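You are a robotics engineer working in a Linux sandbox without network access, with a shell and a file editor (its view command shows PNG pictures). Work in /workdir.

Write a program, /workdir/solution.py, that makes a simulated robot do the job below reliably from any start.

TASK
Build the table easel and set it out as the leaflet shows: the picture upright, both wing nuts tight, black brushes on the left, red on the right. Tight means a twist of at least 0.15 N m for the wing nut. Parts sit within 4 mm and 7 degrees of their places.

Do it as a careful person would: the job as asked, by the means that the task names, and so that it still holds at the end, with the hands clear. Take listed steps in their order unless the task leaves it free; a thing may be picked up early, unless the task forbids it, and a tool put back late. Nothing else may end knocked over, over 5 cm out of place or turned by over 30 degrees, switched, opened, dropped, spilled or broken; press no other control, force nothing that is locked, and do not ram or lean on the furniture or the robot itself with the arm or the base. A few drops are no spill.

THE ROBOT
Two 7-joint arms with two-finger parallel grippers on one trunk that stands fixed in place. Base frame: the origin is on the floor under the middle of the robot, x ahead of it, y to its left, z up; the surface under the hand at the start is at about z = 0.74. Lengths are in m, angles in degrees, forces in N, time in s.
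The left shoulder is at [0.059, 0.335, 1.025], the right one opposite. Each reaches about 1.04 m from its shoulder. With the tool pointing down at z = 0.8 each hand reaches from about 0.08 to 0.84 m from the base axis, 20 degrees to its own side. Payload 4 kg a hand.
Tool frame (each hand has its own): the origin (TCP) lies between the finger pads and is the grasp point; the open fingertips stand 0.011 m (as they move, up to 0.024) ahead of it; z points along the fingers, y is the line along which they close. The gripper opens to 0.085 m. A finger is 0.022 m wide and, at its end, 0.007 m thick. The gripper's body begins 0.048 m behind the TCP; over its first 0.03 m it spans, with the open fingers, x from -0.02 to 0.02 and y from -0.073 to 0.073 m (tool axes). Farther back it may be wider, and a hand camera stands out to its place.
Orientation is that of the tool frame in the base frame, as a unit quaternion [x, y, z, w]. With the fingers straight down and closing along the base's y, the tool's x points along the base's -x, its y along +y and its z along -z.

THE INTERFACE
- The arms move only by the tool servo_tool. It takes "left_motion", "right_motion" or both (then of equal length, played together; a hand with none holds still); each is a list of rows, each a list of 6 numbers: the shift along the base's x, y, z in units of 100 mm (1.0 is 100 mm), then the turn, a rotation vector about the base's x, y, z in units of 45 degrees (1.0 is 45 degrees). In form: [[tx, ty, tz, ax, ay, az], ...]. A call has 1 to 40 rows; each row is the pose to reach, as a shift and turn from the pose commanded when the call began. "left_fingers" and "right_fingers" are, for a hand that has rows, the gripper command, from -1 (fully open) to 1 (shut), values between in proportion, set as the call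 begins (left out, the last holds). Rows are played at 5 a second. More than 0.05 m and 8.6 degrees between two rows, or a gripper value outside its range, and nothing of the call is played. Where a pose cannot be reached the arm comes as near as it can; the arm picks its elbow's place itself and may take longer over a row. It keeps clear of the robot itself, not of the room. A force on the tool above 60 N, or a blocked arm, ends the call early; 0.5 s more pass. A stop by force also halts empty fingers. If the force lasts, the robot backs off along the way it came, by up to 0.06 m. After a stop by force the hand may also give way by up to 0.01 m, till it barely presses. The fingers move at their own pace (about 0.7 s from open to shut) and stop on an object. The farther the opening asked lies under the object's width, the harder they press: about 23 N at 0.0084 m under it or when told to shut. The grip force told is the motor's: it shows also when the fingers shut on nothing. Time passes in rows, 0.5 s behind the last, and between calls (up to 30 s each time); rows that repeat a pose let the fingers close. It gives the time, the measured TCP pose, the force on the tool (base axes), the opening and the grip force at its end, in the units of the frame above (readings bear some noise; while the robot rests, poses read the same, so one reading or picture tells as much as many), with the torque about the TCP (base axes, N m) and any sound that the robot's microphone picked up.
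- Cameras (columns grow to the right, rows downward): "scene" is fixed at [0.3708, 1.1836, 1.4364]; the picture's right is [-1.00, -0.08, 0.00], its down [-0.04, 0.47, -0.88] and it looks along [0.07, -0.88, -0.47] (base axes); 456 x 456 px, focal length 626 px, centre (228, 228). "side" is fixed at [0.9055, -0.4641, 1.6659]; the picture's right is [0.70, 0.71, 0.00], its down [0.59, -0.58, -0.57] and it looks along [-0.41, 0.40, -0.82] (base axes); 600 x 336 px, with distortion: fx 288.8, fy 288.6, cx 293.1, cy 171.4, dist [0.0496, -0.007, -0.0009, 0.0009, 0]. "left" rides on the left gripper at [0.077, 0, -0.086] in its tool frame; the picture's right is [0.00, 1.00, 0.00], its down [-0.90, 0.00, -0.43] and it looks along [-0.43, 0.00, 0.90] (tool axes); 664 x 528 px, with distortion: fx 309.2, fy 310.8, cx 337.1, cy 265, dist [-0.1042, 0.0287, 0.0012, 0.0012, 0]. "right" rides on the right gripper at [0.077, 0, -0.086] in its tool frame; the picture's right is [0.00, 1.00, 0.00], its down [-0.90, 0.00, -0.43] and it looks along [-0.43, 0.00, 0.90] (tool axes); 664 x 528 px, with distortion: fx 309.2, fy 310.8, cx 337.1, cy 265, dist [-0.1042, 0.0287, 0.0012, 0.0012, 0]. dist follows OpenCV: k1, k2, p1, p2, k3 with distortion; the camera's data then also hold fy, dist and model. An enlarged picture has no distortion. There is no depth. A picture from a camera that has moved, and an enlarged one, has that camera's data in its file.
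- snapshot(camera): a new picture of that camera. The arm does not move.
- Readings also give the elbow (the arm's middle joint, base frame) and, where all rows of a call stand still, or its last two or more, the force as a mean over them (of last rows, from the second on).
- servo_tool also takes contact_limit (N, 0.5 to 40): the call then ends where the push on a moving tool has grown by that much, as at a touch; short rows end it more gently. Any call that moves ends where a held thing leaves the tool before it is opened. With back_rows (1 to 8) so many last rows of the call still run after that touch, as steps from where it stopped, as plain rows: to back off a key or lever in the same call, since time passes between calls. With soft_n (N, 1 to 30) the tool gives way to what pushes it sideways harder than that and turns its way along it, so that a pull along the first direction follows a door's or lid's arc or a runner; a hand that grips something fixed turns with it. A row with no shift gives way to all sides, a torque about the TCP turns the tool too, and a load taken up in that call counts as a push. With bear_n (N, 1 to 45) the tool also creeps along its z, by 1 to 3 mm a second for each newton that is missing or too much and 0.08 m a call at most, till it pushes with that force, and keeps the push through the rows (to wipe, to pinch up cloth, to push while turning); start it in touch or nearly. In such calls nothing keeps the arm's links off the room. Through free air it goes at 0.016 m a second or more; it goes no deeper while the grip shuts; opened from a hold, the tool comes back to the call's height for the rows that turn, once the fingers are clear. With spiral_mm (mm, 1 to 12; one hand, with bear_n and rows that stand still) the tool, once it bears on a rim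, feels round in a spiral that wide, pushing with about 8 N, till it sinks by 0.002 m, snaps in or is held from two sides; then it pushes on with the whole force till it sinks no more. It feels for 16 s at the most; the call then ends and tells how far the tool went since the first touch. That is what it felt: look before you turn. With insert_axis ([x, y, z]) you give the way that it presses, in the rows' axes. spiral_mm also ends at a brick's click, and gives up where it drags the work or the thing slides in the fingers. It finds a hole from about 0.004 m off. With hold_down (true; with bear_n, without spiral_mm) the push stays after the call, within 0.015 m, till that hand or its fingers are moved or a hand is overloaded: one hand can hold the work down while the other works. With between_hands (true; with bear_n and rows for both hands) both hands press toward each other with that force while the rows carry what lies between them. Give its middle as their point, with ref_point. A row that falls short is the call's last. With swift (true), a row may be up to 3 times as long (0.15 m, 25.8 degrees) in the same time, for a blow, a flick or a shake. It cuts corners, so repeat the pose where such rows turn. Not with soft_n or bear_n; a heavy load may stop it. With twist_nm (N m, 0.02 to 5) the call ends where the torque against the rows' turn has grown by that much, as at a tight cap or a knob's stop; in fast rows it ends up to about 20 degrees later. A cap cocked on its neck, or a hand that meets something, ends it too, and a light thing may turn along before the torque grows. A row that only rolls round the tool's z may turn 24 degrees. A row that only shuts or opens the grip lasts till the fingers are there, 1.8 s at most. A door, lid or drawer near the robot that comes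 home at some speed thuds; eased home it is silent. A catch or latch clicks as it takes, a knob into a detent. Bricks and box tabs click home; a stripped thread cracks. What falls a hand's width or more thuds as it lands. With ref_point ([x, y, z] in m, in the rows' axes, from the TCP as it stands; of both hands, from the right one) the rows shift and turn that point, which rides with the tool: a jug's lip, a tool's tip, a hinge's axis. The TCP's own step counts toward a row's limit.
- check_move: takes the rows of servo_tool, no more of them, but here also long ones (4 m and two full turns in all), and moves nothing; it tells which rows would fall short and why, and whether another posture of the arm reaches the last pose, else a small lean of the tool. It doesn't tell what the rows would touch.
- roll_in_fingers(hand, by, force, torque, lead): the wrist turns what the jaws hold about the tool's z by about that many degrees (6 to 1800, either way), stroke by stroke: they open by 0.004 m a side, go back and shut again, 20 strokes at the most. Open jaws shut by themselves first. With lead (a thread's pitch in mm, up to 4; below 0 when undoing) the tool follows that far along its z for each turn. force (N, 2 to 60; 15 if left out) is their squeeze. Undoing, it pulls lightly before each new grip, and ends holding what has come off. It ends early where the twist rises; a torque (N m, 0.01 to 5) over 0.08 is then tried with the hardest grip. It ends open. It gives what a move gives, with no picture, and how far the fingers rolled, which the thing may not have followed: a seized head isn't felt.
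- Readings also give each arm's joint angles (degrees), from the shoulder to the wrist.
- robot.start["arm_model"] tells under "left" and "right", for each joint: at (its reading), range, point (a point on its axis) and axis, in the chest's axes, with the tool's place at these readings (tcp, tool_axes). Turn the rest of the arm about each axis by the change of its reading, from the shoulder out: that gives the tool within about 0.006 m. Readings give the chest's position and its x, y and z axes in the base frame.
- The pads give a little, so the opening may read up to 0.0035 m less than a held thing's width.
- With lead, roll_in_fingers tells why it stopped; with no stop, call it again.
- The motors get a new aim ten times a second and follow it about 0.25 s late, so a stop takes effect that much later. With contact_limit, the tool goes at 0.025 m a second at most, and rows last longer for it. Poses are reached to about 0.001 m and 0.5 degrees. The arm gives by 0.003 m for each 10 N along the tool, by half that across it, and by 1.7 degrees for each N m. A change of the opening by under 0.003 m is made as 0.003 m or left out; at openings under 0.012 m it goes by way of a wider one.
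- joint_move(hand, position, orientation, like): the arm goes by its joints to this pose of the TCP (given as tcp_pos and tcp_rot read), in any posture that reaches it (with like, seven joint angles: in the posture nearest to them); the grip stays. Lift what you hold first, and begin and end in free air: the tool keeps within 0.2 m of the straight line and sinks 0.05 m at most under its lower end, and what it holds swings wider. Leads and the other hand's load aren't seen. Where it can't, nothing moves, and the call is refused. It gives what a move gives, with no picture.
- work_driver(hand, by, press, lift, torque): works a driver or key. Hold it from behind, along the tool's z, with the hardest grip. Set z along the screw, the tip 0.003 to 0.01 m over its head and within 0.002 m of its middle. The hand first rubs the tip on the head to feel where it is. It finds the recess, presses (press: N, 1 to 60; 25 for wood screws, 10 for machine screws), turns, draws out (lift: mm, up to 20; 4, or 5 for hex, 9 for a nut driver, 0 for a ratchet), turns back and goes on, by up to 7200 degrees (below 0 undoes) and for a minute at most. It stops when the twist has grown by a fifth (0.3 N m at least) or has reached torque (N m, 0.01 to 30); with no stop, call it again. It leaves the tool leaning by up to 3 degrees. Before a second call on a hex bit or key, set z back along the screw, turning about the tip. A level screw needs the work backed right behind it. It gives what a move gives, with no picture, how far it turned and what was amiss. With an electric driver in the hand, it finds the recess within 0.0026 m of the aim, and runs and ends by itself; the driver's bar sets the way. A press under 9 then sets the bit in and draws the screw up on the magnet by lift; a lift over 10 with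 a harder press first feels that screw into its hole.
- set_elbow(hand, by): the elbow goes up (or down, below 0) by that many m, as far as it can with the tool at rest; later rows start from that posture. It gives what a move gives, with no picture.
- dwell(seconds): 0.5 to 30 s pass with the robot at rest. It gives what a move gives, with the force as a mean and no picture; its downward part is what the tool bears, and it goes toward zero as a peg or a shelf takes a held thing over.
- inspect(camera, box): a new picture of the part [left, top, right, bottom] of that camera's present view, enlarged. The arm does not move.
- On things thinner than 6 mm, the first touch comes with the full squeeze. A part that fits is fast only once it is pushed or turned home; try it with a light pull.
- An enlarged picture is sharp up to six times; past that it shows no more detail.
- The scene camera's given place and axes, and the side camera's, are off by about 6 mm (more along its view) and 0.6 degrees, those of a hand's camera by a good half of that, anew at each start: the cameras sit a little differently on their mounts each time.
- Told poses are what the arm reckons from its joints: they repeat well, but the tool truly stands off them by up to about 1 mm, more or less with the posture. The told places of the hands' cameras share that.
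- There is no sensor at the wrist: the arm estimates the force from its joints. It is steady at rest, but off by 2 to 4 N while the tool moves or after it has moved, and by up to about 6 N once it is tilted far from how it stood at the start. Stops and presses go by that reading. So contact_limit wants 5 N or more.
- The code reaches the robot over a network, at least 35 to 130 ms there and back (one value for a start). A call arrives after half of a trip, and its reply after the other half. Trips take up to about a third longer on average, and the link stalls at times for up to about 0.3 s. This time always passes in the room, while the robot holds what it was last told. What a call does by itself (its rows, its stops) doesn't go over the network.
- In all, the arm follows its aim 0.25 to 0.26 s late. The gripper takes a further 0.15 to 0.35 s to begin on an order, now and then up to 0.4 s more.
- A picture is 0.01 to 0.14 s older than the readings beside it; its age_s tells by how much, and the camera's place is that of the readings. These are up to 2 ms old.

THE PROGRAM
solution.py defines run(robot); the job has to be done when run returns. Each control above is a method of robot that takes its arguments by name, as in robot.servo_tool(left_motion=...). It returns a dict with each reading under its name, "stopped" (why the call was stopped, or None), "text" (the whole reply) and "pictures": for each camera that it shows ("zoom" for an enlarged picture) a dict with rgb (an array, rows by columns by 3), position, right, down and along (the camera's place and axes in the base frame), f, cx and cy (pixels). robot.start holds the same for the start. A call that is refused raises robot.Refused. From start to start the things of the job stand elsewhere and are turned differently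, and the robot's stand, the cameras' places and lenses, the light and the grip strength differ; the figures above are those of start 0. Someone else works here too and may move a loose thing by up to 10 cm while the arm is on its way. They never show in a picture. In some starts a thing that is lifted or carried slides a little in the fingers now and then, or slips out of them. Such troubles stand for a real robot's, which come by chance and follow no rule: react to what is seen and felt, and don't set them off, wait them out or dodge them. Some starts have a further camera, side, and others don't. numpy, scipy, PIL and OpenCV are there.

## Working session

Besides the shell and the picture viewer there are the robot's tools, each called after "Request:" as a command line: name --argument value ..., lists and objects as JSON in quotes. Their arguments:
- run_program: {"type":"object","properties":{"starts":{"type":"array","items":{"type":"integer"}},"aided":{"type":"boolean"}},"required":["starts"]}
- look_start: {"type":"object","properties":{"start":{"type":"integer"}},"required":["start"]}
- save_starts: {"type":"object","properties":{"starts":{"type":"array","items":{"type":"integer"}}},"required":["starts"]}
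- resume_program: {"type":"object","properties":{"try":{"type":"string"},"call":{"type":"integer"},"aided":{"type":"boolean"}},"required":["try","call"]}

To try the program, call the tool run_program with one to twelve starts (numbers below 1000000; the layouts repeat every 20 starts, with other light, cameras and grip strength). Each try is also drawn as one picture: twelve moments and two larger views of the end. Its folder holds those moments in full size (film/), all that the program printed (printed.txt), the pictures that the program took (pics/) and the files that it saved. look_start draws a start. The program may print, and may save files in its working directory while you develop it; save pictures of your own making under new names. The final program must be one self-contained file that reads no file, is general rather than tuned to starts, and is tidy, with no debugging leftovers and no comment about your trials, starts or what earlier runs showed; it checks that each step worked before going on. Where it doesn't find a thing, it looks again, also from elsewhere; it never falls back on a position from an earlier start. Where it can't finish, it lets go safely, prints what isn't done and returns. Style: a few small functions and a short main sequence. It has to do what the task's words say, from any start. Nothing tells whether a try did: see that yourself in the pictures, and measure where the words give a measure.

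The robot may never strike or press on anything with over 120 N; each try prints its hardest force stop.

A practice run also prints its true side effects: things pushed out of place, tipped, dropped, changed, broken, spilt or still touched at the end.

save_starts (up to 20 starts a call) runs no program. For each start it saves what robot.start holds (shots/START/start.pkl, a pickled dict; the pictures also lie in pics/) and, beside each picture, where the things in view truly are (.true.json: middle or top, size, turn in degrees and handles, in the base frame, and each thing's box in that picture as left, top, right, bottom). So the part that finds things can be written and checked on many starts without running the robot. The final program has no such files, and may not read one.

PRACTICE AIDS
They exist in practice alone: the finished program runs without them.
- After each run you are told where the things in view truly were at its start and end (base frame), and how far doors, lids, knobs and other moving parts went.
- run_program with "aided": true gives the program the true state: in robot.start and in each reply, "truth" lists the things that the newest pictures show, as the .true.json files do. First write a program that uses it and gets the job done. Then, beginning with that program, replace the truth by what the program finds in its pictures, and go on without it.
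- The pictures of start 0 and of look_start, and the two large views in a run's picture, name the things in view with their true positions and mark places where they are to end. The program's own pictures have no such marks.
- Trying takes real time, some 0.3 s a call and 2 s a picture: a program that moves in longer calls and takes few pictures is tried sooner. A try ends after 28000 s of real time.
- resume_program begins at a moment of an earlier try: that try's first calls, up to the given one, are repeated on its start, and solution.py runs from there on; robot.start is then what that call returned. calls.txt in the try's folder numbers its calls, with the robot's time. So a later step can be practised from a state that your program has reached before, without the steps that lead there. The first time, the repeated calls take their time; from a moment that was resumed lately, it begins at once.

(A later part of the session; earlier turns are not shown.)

```bash
cd /workdir; cat dev/f_survey.py
```

```text
# ----------------------------------------------------------------------------------------------
# Finding things
# ----------------------------------------------------------------------------------------------
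SURE = 0.64         # the least support with which a part counts as seen
PLAIN = 0.75        # and with which there is no need to look further
CELL = 0.002
CELLS = np.stack(np.meshgrid(np.arange(0.1, 1.05, CELL), np.arange(-0.8, 0.8, CELL), [0.0], indexing='ij'), -1)[:, :, 0]


def top_view(view, height):
    """The view's colours at the cells of a level plane, the table's grey as 1, and which cells it shows."""
    points = CELLS + height * Z
    pixels = view.project(points)
    colours = view.sample(view.rgb, pixels).astype(np.float32) + 4
    shown = view.inside(pixels) & ~hidden_cells(view, height, view.screens)
    return colours / view.grey, shown


def hidden_cells(view, height, boxes):
    """The cells of a level plane that the boxes hide from the view."""
    eye, mask = place_of(view.pose), np.zeros(CELLS.shape[:2], np.uint8)
    for corners in corners_of(boxes).reshape(-1, 8, 3):
        if height < corners[:, 2].max() and corners[:, 2].min() < eye[2]:
            cast = eye + (corners - eye) * (eye[2] - height) / np.clip(eye[2] - corners[:, 2:], 0.005, eye[2] - height)
            cv2.fillConvexPoly(mask, cv2.convexHull(np.round((cast - CELLS[0, 0])[:, 1::-1] / CELL).astype(np.int32)), 1)
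    return mask > 0


def is_wood(colours):
    return colours[..., 0] > 1.28 * colours[..., 2]


def is_felt(colours):
    return (colours[..., 1] > 1.05 * colours[..., 0]) & (colours[..., 1] > 0.95 * colours[..., 2]) & (colours[..., 0] < 0.6)


def vote(views, height, test):
    """For each cell, the share of the views that show it which find the test true."""
    tops = [top_view(view, height) for view in views]
    return sum(shown & test(colours) for colours, shown in tops) / np.maximum(1, sum(shown for _, shown in tops))


def rectangles(votes, size, band, yaws, count):
    """Where rectangles lie that have the votes in a band inside their outline and none outside, the best first."""
    offsets = np.stack(np.meshgrid(*[np.arange(-110, 111) * CELL] * 2, [0.0], indexing='ij'), -1)[:, :, 0]
    scores = []
    for yaw in yaws:
        over = (np.abs(carry(rz(-yaw), offsets))[..., :2] - np.array(size) / 2).max(axis=2)
        inner, border = (over < 0) & (over > -band), (over >= 0) & (over < 0.014)
        kernel = inner / inner.sum() - border / border.sum()
        scores.append(cv2.filter2D(np.float32(votes), -1, kernel, borderType=cv2.BORDER_CONSTANT))
    best, turns, found = np.max(scores, axis=0), np.argmax(scores, axis=0), []
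    while len(found) < count and best.max() > 0.02:
        cell = np.unravel_index(best.argmax(), best.shape)
        found.append(shift(*CELLS[cell] + TABLE * Z) @ rz(yaws[turns[cell]]))
        trace('  rectangle', found[-1], best.max())
        best[np.linalg.norm(CELLS - CELLS[cell], axis=2) < max(0.025, 0.4 * max(size))] = 0
    return found


def locate(views, shape, guess, reach, turning, screens=NO_BOXES):
    """A shape that lies flat within reach mm and turning degrees of the guess: its pose and the views' support."""
    step = max(1.0, reach / 8)
    changes = grid((reach, step), (reach, step), None, None, None, (turning, step * 0.6))
    pose, _ = search(views, shape, guess, changes, step, screens)
    return refine(views, shape, pose, (step * 2, step * 2, 0.3, 0.05, 0.05, step), (step + 1, 2, 1, 0.7), screens)


def find_base(bench, views):
    """The base is the wooden rectangle that has its edges."""
    guesses = rectangles(vote(views, 0.76, is_wood), (0.2, 0.3), 0.1, range(-40, 41, 2), 3)
    changes = grid((21, 3), (21, 3), None, None, None, (4, 2))
    fits = [search([view], SHAPES['base'], guess, changes, 3) for guess in guesses for view in views]
    if not fits:
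        raise Trouble('the base was not found')
    trace('bases', np.array([fit[1] for fit in fits]))
    bench.parts.append(Part('base', max(fits, key=lambda fit: fit[1])[0]))


def calibrate(hand):
    """Finds how the hand's camera sits on its mount, from its fingers and from views of the base all round."""
    base, views, places = hand.bench.base, [], []
    first, way = hand.yaw, np.sign(hand.joints[6])
    for yaw, distance, leans in ((140, 0.32, (10, 25, -5)), (80, 0.26, (30, 15, 0)), (20, 0.3, (15, 30, 0))):
        views.append(hand.go_and_look(carry(base.pose, (0, 0, 0.03)), distance, first + way * (yaw + np.array([0, 25])), leans))
        pose, _ = search(views[-1:], base.shape, base.pose, grid((22, 2), (22, 2), (8, 8), None, None, (3, 1.5)), 2)
        places.append(place_of(refine(views[-1:], base.shape, pose, (4, 4, 8, 0.3, 0.3, 2), (4, 3, 2, 1))[0]))
    terms = np.concatenate([np.c_[np.eye(3)[:, :2], -view.pose[:3, :3]] for view in views])
    solution = np.linalg.lstsq(terms, np.concatenate(places - base.pose[2, 3] * Z), rcond=None)[0]
    hand.mount[:3] += solution[2:] / MM
    guess = shift(*solution[:2], base.pose[2, 3]) @ rz(yaw_of(pose))
    base.pose, support = refine(views, base.shape, guess, (3, 3, 0.3, 0.02, 0.02, 2), (3, 2, 1.5, 1, 0.7),
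                                fingers=pad_shape(hand.opening))
    trace('calibrate', hand.side, hand.mount, base.pose, support)
    if support < 0.5:
        raise Trouble('the base does not look as it should')
    return views


def find_tray(bench, hand, kind, middle, views):
    """The tray on that hand's side of the base, and the parts packed in it."""
    beside = (CELLS[..., 1] - bench.base.pose[1, 3]) * SIDES[hand.side] > 0.2
    full = Shape().include(SHAPES[kind], np.eye(4))
    for name, place in PACKED[kind]:
        full.include(SHAPES[name], place)
    for guess in rectangles(vote(views, 0.748, is_felt) * beside, (0.26, 0.22), 0.02, range(-40, 41, 2), 2):
        view = hand.go_and_look(place_of(guess), 0.42)
        guesses = candidates([view], full, guess @ at(-middle), grid((78, 3), (15, 3), None, None, None, (4, 2)), 2.5, count=5)
        pose, support = max((locate([view], full, pose, 6, 2) for pose, _ in guesses), key=lambda fit: fit[1])
        trace(kind, pose, support)
        if support > 0.5:
            bench.parts += [Part(kind, pose)] + [Part(name, pose @ place) for name, place in PACKED[kind]]
            return view
    raise Trouble(f'the {kind} was not found')


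def points_of(scans):
    """The points that the scans show on and above the table."""
    points = np.concatenate([stereo(top, views[0], *others) for views in scans for others in (views[1:], views[:0:-1])
                             for top in range(-2 * BAND, 2 * BAND, BAND)])
    return points[((points[:, :3] > (0.14, -0.8, TABLE - 0.012)) & (points[:, :3] < (1.05, 0.8, 1.05))).all(axis=1)]


def chroma_match(kind, colours):
    """From 0 to 1, how well each colour suits the kind of part."""
    if kind not in CHROMAS:
        return np.ones(len(colours))
    return np.exp(-0.5 * ((-np.diff(np.log(colours)) - CHROMAS[kind]) ** 2).sum(axis=1) / 0.13 ** 2)


def leads(bench, kind, points, near, count):
    """Places where points of the part's colour make a patch of about its size, with nothing tall on it."""
    def tally(weights):
        cells = [np.append(values, values[-1] + CELL) - CELL / 2 for values in (CELLS[:, 0, 0], CELLS[0, :, 1])]
        return np.histogram2d(points[:, 0], points[:, 1], cells, weights=weights)[0]
    low, gaps = points[:, 2] < TABLE + 0.075, bench.distances(points)
    weights = low * np.clip(gaps / 0.012 - 0.25, 0, 1) ** 2 * (0.06 + chroma_match(kind, points[:, 3:]))
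    votes = np.minimum(cv2.GaussianBlur(tally(weights), (0, 0), 1.5), 1)
    tall = cv2.blur(tally(~low * (gaps > 0.015) * 1.0), (35, 35))
    votes /= 1 + 3 * tall + (np.linalg.norm((CELLS - near)[..., :2], axis=2) / 0.5) ** 2
    width, length = FOOTPRINTS[kind]
    return rectangles(votes, np.array([width + 8, length + 8]) * MM, 0.02, range(0, 180, 6 if length > 100 else 45), count)


def bedded(bench, frame, length):
    """The frame raised and sloped so that a thing of that length along its y lies on whatever is there."""
    steps = np.linspace(-0.5, 0.5, 30) * length * MM
    heights = bench.floor(carry(frame, np.outer(steps, Y))) - frame[2, 3]
    slopes = (heights[15:, None] - heights[:15]) / (steps[15:, None] - steps[:15])
    middles = heights[:15] - slopes * steps[:15]
    return frame @ shift(z=middles.max()) @ rx(np.degrees(np.arctan(slopes.flat[middles.argmax()])))


def recognise(bench, kind, lead, views):
    """The pose in which the part, lying in any way about the lead, suits the views best, and their support."""
    shape, screens, length = SHAPES[kind], bench.screens(), FOOTPRINTS[kind][1]
    if length > 100:
        frames = [bedded(bench, lead, length) @ rz(yaw) for yaw in (0, 180)]
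        if kind == 'picture':       # its outline does not tell its face from its back, but a fall does not spin it round
            frames = [max(frames, key=lambda frame: frame[1, 1])]
        changes, blur = grid((14, 2), (34, 2), None, None, None, (8, 2)), 2.0
        rocks = grid((6, 2), None, (8, 2), None, (24, 4))
    else:
        floors = np.unique(np.round(bench.floor(around(lead, 0.012)), 3))
        frames = [moved(lead, (floor - TABLE) * Z) @ rz(yaw) for floor in floors for yaw in range(0, 360, 15)]
        changes, blur = grid((13.5, 1.5), (13.5, 1.5)), 1.3
        rocks = grid((3, 1.5), (3, 1.5), (4, 2), (20, 10), (20, 10))
    guesses = [(*search(views[:1], shape, frame @ rest, inv(rest) @ changes @ rest, blur, screens), index)
               for index, rest in enumerate(RESTS[kind]) for frame in frames]
    guesses = [guess for index in range(len(RESTS[kind]))
               for guess in sorted(guesses, key=lambda guess: -guess[1] * (guess[2] == index))[:3]]
    spread = np.repeat((3, min(10, 400 / length)), 3)
    fits = [(*refine(views, shape, pose, spread, (4, 3, 2, 1.5, 1, 0.7), screens), index) for pose, _, index in guesses]
    fits = sorted(fits, key=lambda fit: 0.01 * fit[2] - fit[1])[:3]
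    fits += [(*refine(views, shape, guess, spread, (2, 1, 0.7), screens), index) for pose, _, index in fits
             for guess, _ in candidates(views, shape, pose, inv(RESTS[kind][index]) @ rocks @ RESTS[kind][index], 1.2, screens)]
    fits = sorted(fits, key=lambda fit: 0.01 * fit[2] - fit[1])[:4]
    return max(((pose, credit(bench, kind, pose, views) - 0.02 * bool(index)) for pose, _, index in fits), key=lambda fit: fit[1])


def credit(bench, kind, pose, views):
    """The support for a part at the pose, each view by itself, less where it has the wrong colour or has misled before."""
    shape, screens, supports, colours = SHAPES[kind], bench.screens(), [], []
    for view in views:
        pixels = view.project(carry(pose, view.contour(shape, pose, screens)[0]))
        if len(pixels) > 24:
            inner = view.sample(view.rgb, 0.85 * pixels + 0.15 * pixels.mean(axis=0))
            colours.append(chroma_match(kind, (inner + 4.0) / view.grey).mean())
            supports.append(refine([view], shape, pose, np.repeat((1, 100 / FOOTPRINTS[kind][1]), 3), (1.5, 1, 0.7), screens)[1])
    trace('recognise', kind, pose, np.array(supports), np.array(colours), clearance(pose @ shape.boxes, np.concatenate([screens, bench.table])) * 1000)
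    if not supports or clearance(pose @ shape.boxes, np.concatenate([screens, bench.table])) < -4 * MM:
        return 0.0
    misled = sum(other == kind and np.linalg.norm(place - place_of(pose)) < 0.02 for other, place in bench.finds)
    return np.mean(supports) - CHANCE.get(kind, 0) - 0.1 * (max(colours) < HUES.get(kind, 0.08)) - 0.03 * min(misled, 3)


def nearest_hand(bench, place):
    hand = bench.hands['left' if place[1] > 0 else 'right']
    hand.other.park()
    hand.fingers(FULL_OPENING)
    return hand


def examine(bench, kind, lead):
    """Looks closely at a lead from two sides. Gives the pose that suits the part best there, and its support."""
    hand, radius = nearest_hand(bench, place_of(lead)), FOOTPRINTS[kind][1] * MM / 2 + 0.02
    views = [hand.go_and_look(place_of(lead), 0.27 + radius / 2, points=around(lead, radius))]
    views.append(hand.go_and_look(place_of(lead), 0.27 + radius / 2, points=around(lead, radius), unlike=views[0]))
    return recognise(bench, kind, lead, views)


def find(bench, kind, near, points=None, scans=13):
    """Finds a part that the bench does not know of: among the points, else in new scans ever farther from near."""
    places = [np.array([x, y, TABLE]) for x in (0.35, 0.55, 0.75) for y in (-0.5, -0.2, 0.1, 0.4)]
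    places = [near] + sorted(places, key=lambda place: np.linalg.norm(place - near))
    tried, best = [], (None, SURE)
    for place in [None] * (points is not None) + places[:scans]:
        with contextlib.suppress(Trouble):
            if place is not None:
                hand = nearest_hand(bench, place)
                hand.go_and_look(place, 0.4)
                points = points_of([hand.scan()])
            for lead in leads(bench, kind, points, near, 4):
                if best[1] < PLAIN and sum(apart(lead, other)[0] < 0.015 for other in tried) < 2:
                    tried.append(lead)
                    best = max(best, examine(bench, kind, lead), key=lambda fit: fit[1])
        if best[0] is not None:
            bench.finds.append((kind, place_of(best[0])))
            return best[0]
    raise Missing(f'the {kind} was not found')


def survey(bench, aside):
    """Finds all the parts, and whatever else stands about, with the hands that far out to the sides."""
    scans, bench.parts = [], []
    for side, hand in bench.hands.items():
        hand.other.park()
        hand.mount[:] = 0
        for ahead, tilt in ((0.35, 0), (0.57, 12)):
            hand.travel_to_easiest([shift(ahead, aside * SIDES[side], 1.15) @ pointing(yaw, tilt) for yaw in (0, -15, 15)])
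            scans.append(hand.scan())
    bench.note(points_of(scans))
    views = [views[0] for views in scans]
    find_base(bench, views)
    for side, kind, middle in (('left', 'wood tray', -35), ('right', 'small tray', -23)):
        bench.hands[side].other.park()
        views += calibrate(bench.hands[side])
        views.append(find_tray(bench, bench.hands[side], kind, middle, views))
        check_packed(bench, kind, views[-1])
    bench.note(points_of(scans))
    for kind in sorted(2 * LOOSE, reverse=True):
        with contextlib.suppress(Missing):
            bench.add(Part(kind, find(bench, kind, place_of(bench.all('small tray')[0].pose), bench.strays, scans=0)))


def find_kit(bench):
    """Surveys the table, and again from other places if that fails."""
    for aside in (0.24, 0.14, 0.34):
        try:
            return survey(bench, aside)
        except Trouble as trouble:
            trace('SURVEY', trouble)
            failure = trouble
    raise failure


def check_packed(bench, kind, view):
    """Keeps those of a tray's parts that the view shows in their places."""
    for part in bench.parts[-len(PACKED[kind]):]:
        support = refine([view], part.shape, part.pose, (2, 2, 0.4, 0.4, 0.4, 1.5), screens=bench.screens(part))[1]
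        trace('packed', part.kind, support)
        if part.kind == 'brush':
            handle = carry(part.pose, np.outer(np.arange(50, 105, 5) * MM, Z))
            colour = np.median(view.sample(view.rgb, view.project(handle)), axis=0)
            part.colour = 'red' if colour[0] > 1.4 * colour[1] + 10 else 'black'
            trace(part.colour, colour)
        if support < 0.3:
            bench.parts.remove(part)
```

```bash
cd /workdir; cat dev/i_handling.py
```

```text
# ----------------------------------------------------------------------------------------------
# Taking a part and putting it in its seat
# ----------------------------------------------------------------------------------------------
PECKS = 1.3 * np.array([(0, 0), (1, 0), (-1, 0), (0, 0), (0, 1), (0, -1), (2, 0), (-2, 0), (1, 1), (0, 0), (-1, -1), (1, -1),
                        (-1, 1), (0, 2), (0, -2), (0, 0), (3, 0), (-3, 0)])     # in mm: along the line of sight, and across it


def touch_floor(hand, pose):
    """Lowers the fingertips till the floor holds them back. Gives the pose at the height where it does."""
    for depth in (4, 5.5, 7, 8.5):
        hand.go(moved(pose, -depth * MM * Z), step=1.5 * MM)
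        if hand.felt[2, 3] - hand.pose[2, 3] > 1.6 * MM:
            break
    trace('floor', depth, (place_of(hand.felt) - place_of(pose)) * 1000, hand.force)
    return moved(pose, (hand.felt[2, 3] - pose[2, 3]) * Z)


def grasp(hand, part, grip, then):
    """Shuts the fingers on the part with that grip, if it can in a posture that serves for the poses in then too."""
    hand.other.park()
    hand.fingers(grip.open)
    ready, *later = taking(part, grip)
    hand.mind_surroundings()
    alone, both = (hand.chain.effort([ready, *later, *more], hand.joints) for more in ([], then))
    part.failed.append(grip.pose)
    hand.travel(ready, later + then * bool(both < alone + 3))
    view = hand.look(np.r_[corners_of(part.boxes), around(shift(*part.middle), 0.02)])
    enough = 0.45 if part.kind == 'base' else 0.6 + CHANCE.get(part.kind, 0) * (2.2 if len(part.failed) == 1 else 1)
    if see_lying(hand.bench, part, view) < enough:
        part.failed[-1] = np.eye(4)
        raise Lost(part)
    part.lay, taken = part.pose, part.pose @ grip.pose
    hand.aim(taken @ shift(z=-0.03))
    if hand.creep(taken @ at(z=-3 * grip.grounded), taken[:3, 2], 0.005, 8) > 2.5 * MM:
        trace('met something')
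        raise Lost(part)
    if grip.grounded:
        taken = touch_floor(hand, taken)
        hand.go(taken)
    hand.fingers(0)
    trace('gripped', hand.opening * 1000, grip.width * 1000, hand.force)
    off = inv(hand.felt) @ taken
    hold = shift(*place_of(off) * (1, 0, 1)) @ ry(turn_of(off)[1]) @ inv(grip.pose)
    if hand.has_rolled(part, grip.width) and not grip.blind:
        hand.catch(part, moved(hold, 9 * MM * hand.felt[2, :3]), grip.width)
    if not (2 * MM if grip.blind else grip.width - 3.5 * MM) < hand.opening < grip.width + 2.5 * MM:
        hand.fingers(max(grip.open, hand.opening + 0.006))
        raise Lost(part)
    hand.pick_up(part, hold, grip.blind)


def take(hand, part, grip, then):
    """Grasps the part and lifts it. One that has often failed to come is slid elsewhere instead."""
    if len(part.failed) % 4 == 3:
        push(hand.bench, part)
    grasp(hand, part, grip, then)
    lifted = moved(hand.pose, HANDLING[part.kind].lift * Z)
    hand.go(lifted, step=0.008)
    height = corners_of(part.boxes)[:, 2].min()
    see_held(hand)
    part.failed.pop()
    if corners_of(part.boxes)[:, 2].min() < height - 5 * MM:
        hand.go(moved(lifted, (height - corners_of(part.boxes)[:, 2].min()) * Z), step=0.008)


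def push(bench, part):
    """Slides a part that cannot be taken where it lies: from behind it, or with the fingertips on top of it."""
    _, hand, opening, poses, after = plan_push(bench, part, bool(part.failed))
    part.failed.append(np.eye(4))
    if not hand:
        raise Lost(part)
    hand.other.park()
    hand.fingers(opening or 0)
    hand.travel(poses[0], poses[1:])
    if hand.creep(poses[1], poses[1][:3, 2], 0.005, 8) < 4 * MM:
        if opening is None:
            bearing = {'bear_n': 7, 'insert_axis': [0, 0, -1]}
            hand.follow([poses[2]] * 10, **bearing)
            hand.go(moved(hand.pose, place_of(poses[-1]) - place_of(poses[2])), step=0.004, **bearing)
            trace('dragged', place_of(hand.felt) * 1000, place_of(poses[-1]) * 1000, hand.force)
        else:
            hand.go(*poses[2:], step=0.005, contact_limit=12)
        part.pose = part.lay = moved(after, (place_of(hand.felt) - place_of(poses[-1])) * (1, 1, 0))
        hand.go(moved(hand.felt, place_of(poses[1]) - place_of(poses[2])))
    hand.back_off(0.04)
    raise Lost(part)


def draw_near(bench):
    """Slides the base a little toward the robot."""
    base = bench.base
    things = np.concatenate([bench.screens(base), bench.clutter])
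    ways = [-distance * rz(yaw)[:3, 0] for distance in (0.042, 0.03, 0.018) for yaw in (0, -20, 20, -40, 40)]
    goals = [Goal(moved(base.pose, way), hover=0, cost=100 * (0.042 + way[0])) for way in ways
             if all(clearance(moved(base.pose, share * way) @ base.shape.boxes, things) > 6 * MM for share in (0.33, 0.67, 1))]
    _, hand, grip, goal = plan(bench, base, lambda grip: goals)
    if hand:
        way = place_of(goal.pose) - place_of(base.pose)
        grasp(hand, base, grip, [goal.pose @ grip.pose])
        hand.load = None
        hand.go(moved(hand.pose, way), step=0.004, contact_limit=30)
        base.pose = hand.felt @ hand.hold
        hand.let_go()
        hand.back_off(0.04)
        find_easel(hand)


def bring(hand, goal):
    """Takes the load toward its goal and stops in free air; by a new way if it has slid."""
    for _ in range(3):
        poses = placing(goal, hand.grip)
        hand.travel(poses[0], poses[1:], short=True)
        if not see_held(hand):
            return
    raise Trouble(f'the {hand.load.kind} keeps sliding')


def step_aside(hand, mouth, distance):
    """Takes the load a step aside, to where the camera sees the most of what lies round the mouth of its seat."""
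    gap, things, shape = hand.gap_finder(), hand.bench.screens(*hand.bench.built), shape_of(hand.bench.built, mouth, 2 * distance)
    carried = np.concatenate([gripper_boxes(round(hand.opening, 3))[:11], hand.hold @ hand.load.shape.boxes])
    least = min(gap(hand.pose) - MM, 0.008)

    def merit(pose):
        hand.lens.told = pose @ CAMERA
        seen = len(hand.lens.contour(shape, mouth, np.concatenate([things, pose @ carried]))[0])
        return seen / np.linalg.norm(place_of(hand.lens.told) - place_of(mouth)) ** 2

    steps = [moved(hand.pose, distance * rz(hand.yaw + angle)[:3, 0] + 0.012 * Z) for angle in range(0, 360, 45)]
    for pose in sorted(steps, key=merit, reverse=True):
        clear = all(gap(other) > least for other in line(hand.pose, pose, 0.008))
        if clear and hand.chain.track(hand.joints, [pose])[1][0] < np.inf:
            trace('aside', place_of(inv(hand.pose) @ pose) * 1000)
            return hand.go(pose, step=0.012)


def line_up(hand, seat, turned):
    """Finds the seat from where the load hovers and from a step aside, and brings the load up to it. Gives its goal."""
    bench, how = hand.bench, HANDLING[hand.load.kind]
    goal = how.goal(seat_of(bench, seat), turned)
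    hover, mouth = placing(goal, hand.grip)[0], goal.short(goal.depth)
    hand.go(hover, step=0.012)
    views = [hand.look_past_load()]
    step_aside(hand, mouth, how.peek)
    see_held(hand)
    views.append(hand.look_past_load(np.r_[corners_of(mouth @ hand.load.shape.boxes), around(mouth, 1.25 * how.peek)]))
    if see_easel(bench, *views) < 0.4:
        raise Trouble('the easel is not where it was')
    see_group(bench, views, bench.built, mouth, (0.5, 0.5, 0.5, 0.04, 0.04, 0.3), radius=0.085)
    if hand.load.kind in ON_STUD:
        see_stud(bench, views[1], seat)
    goal = how.goal(seat_of(bench, seat), turned)
    hand.go(placing(goal, hand.grip)[0], step=0.012)
    hand.go(goal.short(goal.depth + 6 * MM) @ inv(hand.hold), step=0.006)
    trace('lined', inv(mouth) @ goal.short(goal.depth))
    return goal


def way_left(hand, goal):
    return (place_of(goal.pose) - place_of(hand.load.pose)) @ goal.way


def feed(hand, goal, short, step, limit):
    """Moves the load toward its goal till that much is left or it is held up. Gives the way that is left."""
    left = short + hand.creep(goal.short(short) @ inv(hand.hold), goal.way, step, limit)
    trace('feed', left * 1000, inv(goal.pose) @ hand.load.pose)
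    return left


def feel_stud(hand, goal):
    """Touches the screw's tip with the load's rim, right by a finger, and corrects the goal along the line of sight."""
    aside = copy.copy(goal)
    aside.pose = moved(goal.pose, 3.8 * MM * hand.felt[:3, 1])
    hand.go(aside.short(goal.depth + 4 * MM) @ inv(hand.hold), step=0.002)
    higher = feed(hand, aside, goal.depth - 7 * MM, 0.7 * MM, 6) - goal.depth
    hand.go(aside.short(goal.depth + higher + 3 * MM) @ inv(hand.hold), step=0.002)
    sight = place_of(hand.felt @ CAMERA) - place_of(goal.short(goal.depth))
    trace('tip', higher * 1000)
    if higher > -3 * MM:
        goal.pose = moved(goal.pose, -sight * higher / (sight @ goal.way))


def shove(hand, pose, way, limit):
    """Pushes the tool along the way to the pose with up to limit N, making up for the arm's give. Then it eases off."""
    calm, trim = hand.force, np.zeros(3)
    give = hand.chain.give(hand.joints, way)
    for _ in range(40):
        error = place_of(pose) - place_of(hand.felt)
        left, push = error @ way, (calm - hand.force) @ way
        if left < 0.3 * MM or push > limit:
            break
        trim += 0.3 * (error - left * way)
        ahead = (place_of(hand.pose) - place_of(pose)) @ way + min(left + 1.5 * MM, 3 * MM)
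        if hand.go(moved(pose, ahead * way + trim + (give - (give @ way) * way) * (push + 2) * (push > 1.5)), step=2 * MM):
            raise Trouble('the push was stopped')
    trace('shove', left * 1000, push, (error - left * way) * 1000, calm - hand.force - push * way)
    hand.go(hand.felt, step=3 * MM)
    return left


def has_entered(hand, goal):
    """Tries the mouth of the seat with the load."""
    if hand.load.kind == 'peg':
        left = shove(hand, goal.short(13 * MM) @ inv(hand.hold), goal.way, 18)
        see_held(hand)
        return left < 3 * MM and way_left(hand, goal) < 18 * MM
    inside = max(goal.depth - 11 * MM, goal.drop)
    feed(hand, goal, inside, 0.7 * MM, 6)
    if hand.load.kind not in ON_STUD:
        see_held(hand)
    return way_left(hand, goal) < inside + 2.5 * MM and apart(goal.pose, hand.load.pose)[1] < 2.5


def enter(hand, seat, turned):
    """Gets the load into the mouth of its seat, pecking round where it should be if need be. Gives its goal."""
    for count, peck in enumerate(PECKS):
        if count % 6 == {'picture': 1, 'ledge': 3, 'clamp bar': 3, 'head rail': 3}.get(hand.load.kind):
            look_across(hand.other, hand)
        if count % 3 == 0:
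            seen = line_up(hand, seat, turned)
            if hand.load.kind in ON_STUD:
                feel_stud(hand, seen)
            aside = unit(np.cross(seen.way, place_of(seen.short(seen.depth)) - place_of(hand.felt @ CAMERA)))
        goal = copy.copy(seen)
        goal.pose = moved(seen.pose, peck @ [np.cross(aside, seen.way), aside] * MM)
        hand.aim(goal.short(goal.depth + 3 * MM) @ inv(hand.hold))
        trace('peck', count)
        if has_entered(hand, goal):
            return goal
        hand.go(moved(hand.felt, (way_left(hand, goal) - goal.depth - 4 * MM) * goal.way), step=0.003)
        if hand.load.kind in ON_STUD:
            see_held(hand)
    raise Trouble(f'the {hand.load.kind} did not enter its seat')


def slide_home(hand, goal):
    """Takes a load that has entered its seat the rest of the way, a piece at a time, and keeps it straight."""
    for _ in range(7):
        if way_left(hand, goal) < goal.drop + 7 * MM:
            return feed(hand, goal, goal.drop or -3 * MM, 0.7 * MM, 5)
        feed(hand, goal, max(way_left(hand, goal) - 0.045, goal.drop + 4 * MM), 3 * MM, 8)
        see_held(hand)
    raise Trouble(f'the {hand.load.kind} stuck on its way')


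def press_peg_home(hand, seat):
    """Pushes on the peg's head with the leading edge of the shut fingertips, till it meets the upright."""
    home = seat_of(hand.bench, seat)
    way, slant = home[:3, 0], shift(*carry(home, -0.016 * X) - place_of(hand.pose)) @ hand.pose
    pushing = slant @ at(11, 0, -finger_tip(0) + 1)
    hand.go(moved(hand.pose, -0.02 * way), step=0.008)
    hand.go(moved(pushing, -0.027 * way), step=0.008)
    hand.fingers(0)
    for limit in (25, 38):
        if shove(hand, moved(pushing, 6 * MM * way), way, limit) < 6.5 * MM:
            break
    hand.go(moved(hand.pose, -0.008 * way))
    hand.fingers(0.03)


def tamp(bench, home):
    """Rubs a washer that may hang askew on the tip of its screw with the shut fingertips, till it drops to its seat."""
    hand, up = nearest_hand(bench, place_of(home)), home[:3, 2]
    hand.fingers(0)
    hand.travel_to_easiest([home @ at(z=50) @ pointing(yaw, tilt) @ at(-4 * np.sign(tilt), 0, -finger_tip(0))
                            for tilt in (0, -8, 8, -16, 16) for yaw in ROUND], lambda goal: 20 * (1 + goal[:3, 2] @ up))
    above = hand.pose
    hand.aim(moved(above, -0.028 * up))
    hand.go(moved(above, -0.036 * up), step=0.002)
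    hand.follow([hand.pose] * 3, bear_n=4, spiral_mm=4, insert_axis=(-up).tolist())
    hand.go(above, step=0.008)


def hold_upright(hand, busy):
    """Takes an upright by its screw and presses it down, so that the base cannot slide. Gives the upright."""
    hand.fingers(0.024)
    hand.mind_surroundings()
    for _, upright, grip in ways_to_hold(hand, busy, 100)[:6]:
        route = hand.best_route(upright.pose @ at(z=55) @ grip, [upright.pose @ grip])
        if route:
            break
    else:
        trace('hold', hand.side, np.inf)
        raise Trouble('there is no room to hold the easel')
    trace('hold', hand.side, _, upright.seat[1, 3], grip)
    hand.drive(*route)
    see_easel(hand.bench, hand.look())
    hand.go(upright.pose @ at(z=30) @ grip, upright.pose @ at(z=4) @ grip, step=0.008)
    hand.fingers(0)
    hand.follow([hand.pose] * 8, bear_n=34, hold_down=True, insert_axis=(-upright.pose[:3, 2]).tolist())
    trace('holding', hand.opening * 1000, hand.force, inv(upright.pose) @ hand.felt @ inv(grip))
    return upright


def leave_upright(hand, upright):
    """Takes the spring out of the arm before the fingers open, lest they plunge, and lifts them off the screw."""
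    up = upright.pose[:3, 2]
    for _ in range(8):
        if hand.force @ up > 4:
            hand.go(moved(hand.pose, max(2, 0.4 * hand.force @ up) * MM * up))
    trace('unloaded', hand.force @ up, inv(upright.pose) @ hand.felt)
    hand.pose = hand.felt
    hand.fingers(0.032)
    hand.go(moved(hand.pose, 0.055 * up), step=0.01)
    hand.settle()


def seat_peg(hand, seat, turned):
    """Sets the peg into its hole and presses it home, while the other hand holds the easel."""
    upright = hold_upright(hand.other, placing(HANDLING['peg'].goal(seat_of(hand.bench, seat), turned), hand.grip))
    try:
        enter(hand, seat, turned)
        hand.let_go()
        press_peg_home(hand, seat)
    finally:
        leave_upright(hand.other, upright)


def put_in(hand, seat, turned):
    """Takes the load to its seat and leaves it there. If that does not work, it draws the load back."""
    bench, part, how = hand.bench, hand.load, HANDLING[hand.load.kind]
    hand.misses += 0.25
    bring(hand, how.goal(seat_of(bench, seat), turned))
    if see_easel(bench, hand.look_past_load()) < 0.4:
        find_easel(hand)
        bring(hand, how.goal(seat_of(bench, seat), turned))
    goal = how.goal(seat_of(bench, seat), turned)
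    hand.go(placing(goal, hand.grip)[0], step=0.015)
    checkpoint(hand.bench, 'hover ' + part.kind)
    try:
        if part.kind == 'nut':
            start_thread(hand, enter(hand, seat, turned))
        elif part.kind == 'peg':
            seat_peg(hand, seat, turned)
        else:
            slide_home(hand, enter(hand, seat, turned))
            hand.let_go()
    except Trouble:
        hand.misses += 0.75
        if hand.load:
            back = max(0, goal.depth + goal.hover - way_left(hand, goal))
            hand.go(moved(hand.felt, -back * goal.way), step=0.004, contact_limit=15)
        raise
    hand.back_off(0.04)
    part.seat = seat
    if part.kind != 'nut':
        part.pose = seat_of(bench, seat) @ (np.eye(4) if part.kind == 'picture' else turned)


def set_down(hand, goal):
    """Leaves the load at a free place."""
    part = hand.load
    bring(hand, goal)
    hand.go(placing(goal, hand.grip)[0], step=0.015)
    feed(hand, goal, 0, 2 * MM, 5)
    hand.let_go()
    hand.back_off(0.04)
    part.pose = part.lay = goal.pose if goal.turned is None else goal.turned
    part.failed = []
```

```bash
cd /workdir; cat dev/h_seeing.py dev/d_parts.py
```

```text
# ----------------------------------------------------------------------------------------------
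# Keeping track of the parts by eye
# ----------------------------------------------------------------------------------------------
def shape_of(parts, frame, radius=np.inf):
    """The parts as one shape about the frame, with their edges near it."""
    shape = Shape()
    for part in parts:
        shape.include(part.shape, inv(frame) @ part.pose)
    return shape.within(radius)


def see_group(bench, views, parts, frame, spread, changes=None, radius=np.inf):
    """Corrects the poses of parts that are one body, from their edges near the frame. Gives the views' support."""
    shape, screens = shape_of(parts, frame, radius), bench.screens(*parts)
    if changes is None:
        pose, support = refine(views, shape, frame, spread, screens=screens)
    else:
        pose, support = relocate(views, shape, frame, spread, changes, screens)
    trace('  group', parts[0].kind, len(parts), radius, inv(frame) @ pose, support)
    for part in parts if support > 0.3 else ():
        part.pose = pose @ inv(frame) @ part.pose
    return support


def see_lying(bench, part, view):
    """Corrects the pose of a part that lies about where it was last seen. Gives the view's support."""
    turning = min(15, 600 / FOOTPRINTS[part.kind][1])
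    return see_group(bench, [view], [part], shift(*part.middle), (2, 2, 1, 0.4, 0.4, turning / 2),
                     grid((7, 1), (7, 1), None, None, None, (turning, turning / 3)))


def see_held(hand, view=None):
    """Looks at the load and corrects how it sits in the fingers. Tells whether it has slid."""
    if hand.blind:
        return False
    corners = corners_of(hand.load.boxes)
    view = view or hand.look(np.r_[corners, corners - 0.02 * Z, around(hand.felt, 0.015)])
    pads, screens = hand.felt @ at(z=12), hand.bench.screens()
    shape, spread = Shape().include(hand.load.shape, at(z=-12) @ hand.taken), (1.2, 0.3, 1.2, 0.3, 1, 0.3)
    down = -pads[2, :3] * (1, 0, 1)
    slides = np.array([at(*down * way) @ ry(angle) for way in range(-8, 36) for angle in range(-12, 13, 2)])
    pose, support = relocate([view], shape, pads, spread, slides, screens)
    if support < (0.8 if hand.load.kind in ON_STUD else 0.65):
        pose, support = relocate([view], shape, pose, spread, grid((14, 2), None, (14, 2), None, (45, 2.5)), screens)
    trace('held', hand.load.kind, inv(pads) @ pose, support)
    hand.hold = inv(hand.felt) @ pose @ at(z=-12) @ hand.taken
    hand.load.pose = hand.felt @ hand.hold
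    distance, angle = apart(pads, pose)
    if distance > 4 * MM or angle > 4:
        trace('SLID')
        hand.taken = hand.hold
    return hand.taken is hand.hold


def see_easel(bench, *views):
    """Corrects the pose of the base and of the uprights, which lean in their sockets. Gives the views' support."""
    base = bench.base
    level = shift(*base.pose[:2, 3], (base.pose[2, 3] + TABLE) / 2) @ rz(yaw_of(base.pose)) @ inv(base.pose)
    for part in bench.built:
        part.pose = level @ part.pose
    support = see_group(bench, views, bench.built, base.pose, (2, 2, 1, 0.4, 0.4, 0.7))
    for reach, enough in ((6, 0.7), (24, 0.45)):
        if support < enough:
            support = see_group(bench, views, bench.built, base.pose, (2, 2, 1, 0.4, 0.4, 0.7),
                                grid((reach, reach / 8), (reach, reach / 8), None, None, None, (reach / 3, reach / 12)))
    rack = [part for part in bench.built[1:] if support > 0.3 and (part.kind == 'upright' or is_on_uprights(part.seat))]
    if any(part.kind == 'head rail' for part in rack):
        see_group(bench, views, rack, base.pose @ FOOT, (0.4, 0.4, 0.3, 0.4, 0.6, 0.6),
                  grid(None, None, None, (1.2, 0.3), (1.8, 0.3), (2, 1)))
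        return support
    rests = [inv(seat_of(bench, part.seat)) @ part.pose for part in rack[2:]]
    for part in rack[:2]:
        socket = base.pose @ part.seat
        lean = turn(np.degrees(np.cross(Z, carry(inv(socket) @ part.pose, 0.2 * Z) / 0.2)))
        guess = socket @ lean @ rz(yaw_of(inv(socket) @ part.pose))
        pose, seen = relocate(views, part.shape, guess, (0.4, 0.4, 0.3, 0.6, 0.6, 0.5),
                              grid(None, None, None, (1.8, 0.3), (1.8, 0.3)), bench.screens(part))
        part.pose = pose if seen > 0.58 else guess
        trace('  upright', inv(socket) @ pose, seen)
    for part, rest in zip(rack[2:], rests):
        part.pose = seat_of(bench, part.seat) @ rest
    return support


def upright_at(bench, seat):
    return min(bench.all('upright'), key=lambda part: abs(part.seat[1, 3] - seat[1, 3]))


def see_stud(bench, view, seat):
    """Corrects the pose of the upright under the seat from the tip of its screw, which has play in the head rail."""
    upright = upright_at(bench, seat)
    shape, tip = stud_shape(24), upright.pose @ STUD
    guess = search([view], shape, tip, grid((3, 0.25), (3, 0.25)), 0.3)[0]
    pose, support = refine([view], shape, guess, (1, 1, 0.1, 0, 0, 0), (0.6, 0.4, 0.3))
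    trace('  stud', inv(tip) @ pose, support)
    if support > 0.5:
        upright.pose = pose @ inv(STUD)


def is_on_uprights(seat):
    local = carry(inv(FOOT), place_of(seat))
    return abs(local[0]) < 0.02 and local[2] > 0.03


def seat_of(bench, seat):
    """Where a seat of the base's frame is now. Those on the uprights lean with the nearest one, or with both."""
    uprights = [part for part in bench.all('upright') if part.seat is not None and part.seat[1, 3] * seat[1, 3] > -1e-4]
    if not is_on_uprights(seat):
        return bench.base.pose @ seat
    tops = [carry(part.pose, 0.2 * Z) for part in sorted(uprights, key=lambda part: part.seat[1, 3])]
    up = unit(sum(part.pose[:3, 2] for part in uprights))
    ahead = unit(np.cross(tops[1] - tops[0] if len(tops) == 2 else bench.base.pose[:3, 1], up))
    rack = shift(*np.mean([place_of(part.pose) for part in uprights], axis=0))
    rack[:3, :3] = np.c_[ahead, np.cross(up, ahead), up]
    return rack @ shift(y=-np.mean([part.seat[1, 3] for part in uprights])) @ inv(FOOT) @ seat


def view_of(bench, part, unlike=None):
    """A close view of where the part is thought to be."""
    hand, corners = nearest_hand(bench, part.middle), corners_of(part.boxes)
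    leans = (45, 30, 55, 10) if part.kind == 'picture' and part.seat is not None else LOOK_LEANS
    return hand.go_and_look(part.middle, 0.27 + np.ptp(corners, axis=0).max() / 2, leans=leans, unlike=unlike,
                            points=np.r_[corners, around(shift(*part.middle), 0.07)])


def is_near(pose, other):
    distance, angle = apart(pose, other)
    return distance < 2.6 * MM and angle < 4


def plainly_sits(bench, part, view):
    """Tells whether one view leaves no doubt that the part is in its seat."""
    see_easel(bench, view)
    pose, support = refine([view], part.shape, part.pose, np.full(6, 1.5), screens=bench.screens(part))
    trace('seated', part.kind, inv(part.pose) @ pose, support)
    return support > 0.78 and is_near(pose, part.pose)


def is_at_seat(bench, part):
    """Looks from two sides whether the part is at its seat. One that stands askew and can be lifted counts as loose again."""
    views = [view_of(bench, part)]
    views.append(view_of(bench, part, views[0]))
    see_easel(bench, *views)
    changes = {'nut': grid(None, None, (6, 2), None, None, (90, 7.5)), 'picture': grid((4, 2), (12, 2))}
    pose, support = relocate(views, part.shape, part.pose, np.full(6, 1.5),
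                             changes.get(part.kind, grid((10, 2), (10, 2), (6, 3))), bench.screens(part))
    trace('seated2', part.kind, inv(part.pose) @ pose, support)
    if support > SURE and part.kind in ('picture', 'palette', 'pot') and not is_near(pose, part.pose):
        part.pose, part.lay, part.seat = pose, pose, None
    elif support > SURE and part.kind == 'nut':
        part.pose = pose
    return support > SURE


def look_across(hand, holder):
    """Has a free hand look at what the holder cannot see: the face of the picture, or the uprights under a slat."""
    with contextlib.suppress(Trouble):
        hand.fingers(FULL_OPENING)
        view = hand.go_and_look(carry(hand.bench.base.pose @ FOOT, 0.17 * Z), 0.33, leans=(45, 55, 30, 65))
        if holder.load.kind == 'picture':
            see_held(holder, view)
            holder.taken = holder.hold
        else:
            see_easel(hand.bench, view)
    hand.park()


def find_easel(hand):
    """Looks at the whole easel, and searches for it if it has been moved."""
    bench, base = hand.bench, hand.bench.base
    view = hand.go_and_look(carry(base.pose, (0, 0, 0.05)), 0.42)
    if see_easel(bench, view) < 0.5:
        guess = search([view], base.shape, base.pose, grid((110, 4), (110, 4), None, None, None, (30, 3)), 4)[0]
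        change = locate([view], base.shape, guess, 6, 3)[0] @ inv(base.pose)
        for part in bench.built:
            part.pose = change @ part.pose
        if see_easel(bench, view) < 0.4:
            raise Trouble('the easel is not to be seen')


# ----------------------------------------------------------------------------------------------
# The kit, in mm. Each part's frame has x away from the robot, y to the left and z up as it is laid out.
# ----------------------------------------------------------------------------------------------
TABLE = 0.74
SIDES = {'right': -1, 'left': 1}
SOCKETS = shift(0.0572, 0, 0.055) @ ry(11)      # the top of the leaning block, in the base's frame
FOOT = SOCKETS @ shift(z=-0.030)                # midway between the feet of the uprights
STUD = shift(z=0.226)                           # the tip of an upright's screw
CAMERA = shift(0.077, 0, -0.086) @ turn([-19.93, -19.93, 88.4])
FULL_OPENING = 0.0853
TIPS = [0, 1, 5, 6]                             # which of the gripper's boxes are the fingers' ends


def at(x=0.0, y=0.0, z=0.0):
    """A shift given in mm."""
    return shift(x * MM, y * MM, z * MM)


def base_shape():
    shape = Shape(8).block((-100, -150, 0), (100, 150, 18.4)).block((-21, -85, -40), (21, 85, 0), SOCKETS)
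    for side in (-1, 1):
        shape.square(0, 60 * side, 0, 18.6, SOCKETS)
        shape.block((0, 128.2 * side - 14, 18), (90, 128.2 * side + 14, 53.6))
        shape.ring(18, 128.2 * side, 53.6, 5.4, count=12).ring(72, 128.2 * side, 53.6, 5.4, count=12)
        shape.ring(-62.2, 112.2 * side, 27.8, 22.7).ring(-62.2, 112.2 * side, 27.8, 26)
        for yaw in range(0, 360, 45):
            shape.solid((23.5, -9, 18), (24.5, 9, 27.5), at(-62.2, 112.2 * side) @ rz(yaw))
        for low, high in (((24, 20), (28, 56)), ((-28, 20), (-24, 56)), ((-28, 56), (28, 60))):
            shape.block((*low, 18.4), (*high, 24), at(-64.2) @ rz(90 - 90 * side), foot=True)
    return shape


def tray_shape(front, holder_x, holder_size):
    shape = Shape(10).solid((front, -115, 0), (front + 300, 115, 6))
    for inset in (0, 5):
        x0, x1, y = front + inset, front + 300 - inset, 115 - inset
        shape.outline([(x0, -y, 9.6), (x1, -y, 9.6), (x1, y, 9.6), (x0, y, 9.6)])
    for x in (front, front + 295):
        shape.solid((x, -115, 0), (x + 5, 115, 10))
    for y in (-115, 110):
        shape.solid((front, y, 0), (front + 300, y + 5, 10))
    width, length, height = holder_size
    return shape.block((holder_x - width / 2, -length / 2, 6), (holder_x + width / 2, length / 2, height))


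def wood_tray_shape():
    shape = tray_shape(-165, 108, (32.8, 168, 32.5))
    for x in (40, 62):
        shape.solid((x, -62, 6), (x + 8, -38, 25.5)).solid((x, 38, 6), (x + 8, 62, 25.5))
    for y in (-35, 35):
        shape.solid((-81, y - 5, 6), (-45, y + 5, 14)).solid((-136, y - 5, 6), (-120, y + 5, 13))
    return shape


def small_tray_shape():
    shape = tray_shape(-156, 117, (30, 200, 37.5))
    for y in (25, 75):
        shape.solid((-60, y - 7, 6), (-36, y + 7, 23)).solid((-76, y - 2.5, 6), (-65, y + 2.5, 14))
        shape.solid((-66, -y - 5, 6), (-56, -y + 5, 14))
    return shape


def stud_shape(count):
    """The screw on top of an upright, about its tip."""
    shape = Shape().ring(0, 0, 0, 2.05, count=count).ring(0, 0, -1, 2.95, count=count, soft=True)
    return shape.rod((0, 0, -10), (0, 0, -1.5), 2.95, count=count // 2).solid((-1.4, -1.4, -21), (1.4, 1.4, 0))


def upright_shape():
    shape = Shape(8).block((-9, -9, 0), (9, 9, 201), foot=True).solid((-7, -7, 201), (7, 7, 205))
    shape.outline([(-7, -7, 205), (7, -7, 205), (7, 7, 205), (-7, 7, 205)])
    for side in (rz(0), rz(90), rz(180), rz(270)):
        shape.edge((9, -9, 0), (9, 9, 0), X, frame=side, count=8)
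    for side in (rz(0), rz(180)):
        shape.ring(0, 0, 9, 3.1, frame=at(z=50) @ side @ ry(90), count=12)
    return shape.include(stud_shape(8), STUD)


def peg_shape():
    shape = Shape().rod((-13, 0, 0), (-1, 0, 0), 7).rod((5, 0, 0), (22, 0, 0), 3).solid((-16, -5, -5), (0, 5, 5))
    shape.ring(0, 0, -0.2, 7, frame=ry(90), soft=True).ring(0, 0, 15.45, 6.6, frame=ry(-90), soft=True)
    return shape.ring(0, 0, 25.2, 2.5, frame=ry(90), count=16, soft=True).solid((0, -2, -2), (25, 2, 2))


def slider_shape(length, thickness, lip):
    """The ledge or the clamp bar: a slat with two square holes and a lip along its front."""
    shape = Shape(6).block((-24, -length / 2, 0), (24, length / 2, thickness), foot=True)
    shape.block((-24, -length / 2, lip[0]), (-20, length / 2, lip[1]))
    return shape.square(7, 60, thickness, 19.2).square(7, -60, thickness, 19.2)


def rail_shape():
    return Shape(6).block((-12, -80, 0), (12, 80, 10), foot=True).ring(0, 60, 10, 3.66).ring(0, -60, 10, 3.66)


def nut_shape():
    shape = Shape(2).rod((0, 0, 1), (0, 0, 8), 7.1, count=5).solid((-4.5, -4.5, 0), (4.5, 4.5, 9))
    shape.ring(0, 0, 0, 7.1, face=-Z, wall=True).ring(0, 0, 0, 3.2, face=-Z, count=12)
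    shape.ring(0, 0, 9.1, 7.15, wall=True).ring(0, 0, 9.1, 3.25, count=12)
    wing = np.array([(7.7, 2), (13.2, 4.8), (16, 15), (15.1, 17), (12.8, 17.9), (10, 18), (8.2, 16.3), (5.6, 8.8)])
    for side in (rz(0), rz(180)):
        shape.solid((-1.7, 8.5, 6), (1.7, 13.5, 17), side)
        for a, b in zip(wing, wing[1:]):
            count, out = int(np.ceil(np.linalg.norm(b - a) / 1.6)), unit(np.cross((0, *(b - a)), X))
            shape.edge((1.7, *a), (1.7, *b), X, out, side, count).edge((-1.7, *a), (-1.7, *b), -X, out, side, count)
    return shape


def pot_shape():
    shape = Shape().ring(0, 0, 42, 22, count=36, wall=True).ring(0, 0, 42, 19, count=36).rod((0, 0, 4), (0, 0, 38), 22)
    shape.ring(0, 0, 0.3, 22, face=-Z, count=24, wall=True)
    for yaw in (0, 45, 90, 135):
        shape.solid((-20, -8.4, 0), (20, 8.4, 41), rz(yaw))
    return shape


def brush_shape():
    shape = Shape().rod((0, 0, 5), (0, 0, 35), 4.0, 4.46, count=8).rod((0, 0, 35), (0, 0, 60), 4.46, 4.8, count=6)
    shape.rod((0, 0, 60), (0, 0, 85), 4.8, 5.3, count=6).rod((0, 0, 85), (0, 0, 110), 5.3, 4.9, count=6)
    shape.ring(0, 0, 110.5, 5, face=None, count=24).ring(0, 0, 138.5, 4.3, face=None, count=24)
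    shape.ring(0, 0, 0.3, 2.6, face=-Z, count=16, wall=True)
    return shape.solid((-3, -3, 3), (3, 3, 168)).solid((-1.5, -1.5, 0), (1.5, 1.5, 3))


SHAPES = {
    'base': base_shape(), 'wood tray': wood_tray_shape(), 'small tray': small_tray_shape(),
    'upright': upright_shape(), 'peg': peg_shape(), 'ledge': slider_shape(190, 16, (16, 23)),
    'picture': Shape(6).block((-6, -74, 0), (6, 74, 105), foot=True), 'clamp bar': slider_shape(170, 14.2, (-7, 0)),
    'head rail': rail_shape(), 'washer': Shape().ring(0, 0, 2, 9, count=32).ring(0, 0, 2, 3.4).solid((-6, -6, 0), (6, 6, 2)),
    'nut': nut_shape(), 'palette': Shape(5).block((-23, -55, 0), (23, 55, 16), foot=True), 'pot': pot_shape(),
    'brush': brush_shape(),
}

# Where the parts are packed, in their tray's frame.
PACKED = {
    'wood tray': [('upright', at(108, -60, 6)), ('upright', at(108, 60, 6)), ('ledge', at(0, 0, 6)),
                  ('picture', at(55, 0, 6)), ('clamp bar', at(-65, 0, 14.4)), ('head rail', at(-128, 0, 13))],
    'small tray': [('peg', at(-62, 75, 21)), ('peg', at(-62, 25, 21)), ('washer', at(-61, -25, 15)),
                   ('washer', at(-61, -75, 15)), ('palette', at(0, 0, 6))]
                  + [('brush', at(117, y, 6)) for y in (75, 25, -25, -75)],
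}

# The ways in which a loose part may lie, the handiest first: its middle over the origin and its length along y.
RESTS = {
    'upright': [at(0, 113, 9) @ rx(90) @ rz(roll) for roll in (-90, 0)],
    'peg': [at(0, -4.5, 7) @ rz(90), at(z=16) @ ry(-90)],
    'ledge': [at(), at(-11, 0, 24) @ ry(90), at(11, 0, 24) @ ry(-90), at(z=19.5) @ ry(171)],
    'picture': [at(), at(-52.5, 0, 6) @ ry(90), at(52.5, 0, 6) @ ry(-90)],
    'clamp bar': [at(z=3.7) @ ry(9), at(-4, 0, 24) @ ry(90), at(4, 0, 24) @ ry(-90), at(z=14.2) @ ry(180)],
    'head rail': [at(), at(-5, 0, 12) @ ry(90)],
    'washer': [at()],
    'nut': [at(), at(-9, 0, 7) @ ry(90), at(-7, 0, 11.4) @ ry(124), at(-9, 0, 7) @ ry(90) @ rz(-19),
            at(-9, 0, 7) @ ry(90) @ rz(19), at(z=18) @ ry(180)],
    'palette': [at(), at(-8, 0, 23) @ ry(90), at(z=16) @ ry(180)],
    'pot': [at(), at(-21, 0, 22) @ ry(90)],
    'brush': [at(0, 84, 5) @ rx(90)],
}
ON_STUD = ('washer', 'nut')
LOOSE = ('pot', 'nut')                                  # the parts that come unpacked, two of each
CHANCE = {'nut': 0.12, 'peg': 0.12, 'washer': 0.12}     # the support that any jumble of edges may add to a small part
# How far a part may lean, about its x and its y, as it is let go, and still drop into its rest.
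LEANS = {'upright': (20, 20), 'peg': (30, 30), 'ledge': (10, 52), 'picture': (1, 1), 'clamp bar': (10, 52), 'head rail': (20, 50),
         'washer': (1, 1), 'nut': (28, 28), 'palette': (10, 52), 'pot': (15, 15), 'brush': (20, 20)}
FOOTPRINTS = {'base': (200, 300), 'upright': (18, 226), 'peg': (14, 40), 'ledge': (48, 190), 'picture': (105, 148),
              'clamp bar': (48, 170), 'head rail': (24, 160), 'washer': (18, 18), 'nut': (26, 26), 'palette': (46, 110),
              'pot': (44, 44), 'brush': (10, 168)}

# The logarithms of red over green and of green over blue.
CHROMAS = {'nut': (0.16, 0.5), 'pot': (-0.42, -0.22), 'clamp bar': (0.34, 0.22), 'peg': (0.34, 0.22),
           'upright': (0.28, 0.42), 'ledge': (0.28, 0.42), 'head rail': (0.28, 0.42)}
HUES = {'clamp bar': 0.2}       # the least match in colour, where it has to tell a part from the trays' wood


def finger_tip(opening):
    """How far the fingertips stand ahead of the TCP, in mm."""
    return np.sqrt(57 ** 2 - (opening / MM / 2 - 5) ** 2) - 32.7


@functools.lru_cache(maxsize=None)
def gripper_boxes(opening):
    """The gripper, its camera and the wrist in the tool's frame."""
    half, tip, shape = opening / MM / 2, finger_tip(opening), Shape()
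    lean = np.degrees(np.arcsin((half - 5) / 57))
    for side in (rz(0), rz(180)):
        shape.solid((-11, half, tip - 38), (11, half + 7.3, tip), side)
        shape.solid((-8, half + 7, tip - 38), (8, half + 13.5, tip - 5), side)
        shape.solid((-14, half + 3, tip - 58), (14, half + 31, tip - 39), side)
        shape.solid((-19.5, -6, -6), (19.5, 6, 62), side @ at(0, 12.7, -77) @ rx(-lean))
        shape.solid((-14, -7, -48), (14, 8, 0), side @ at(0, half + 26, tip - 49) @ rx(36 - 0.85 * lean))
    shape.solid((-20, -37, -92), (20, 37, -48)).solid((-55, -20, -128), (-20, 20, -78)).solid((63, -22, -122), (100, 22, -80))
    shape.solid((-38, -38, -150), (38, 38, -90)).solid((-45, -45, -345), (45, 45, -150))
    return shape.solid((45, -47, -185), (75, 47, -150)).boxes


def pad_shape(opening):
    half, tip = opening / MM / 2, finger_tip(opening)
    shape = Shape(4)
    for side in (rz(0), rz(180)):
        shape.block((-11.3, half, tip - 37), (11.3, half + 7.1, tip - 0.2), side, foot=True)
    return shape
```

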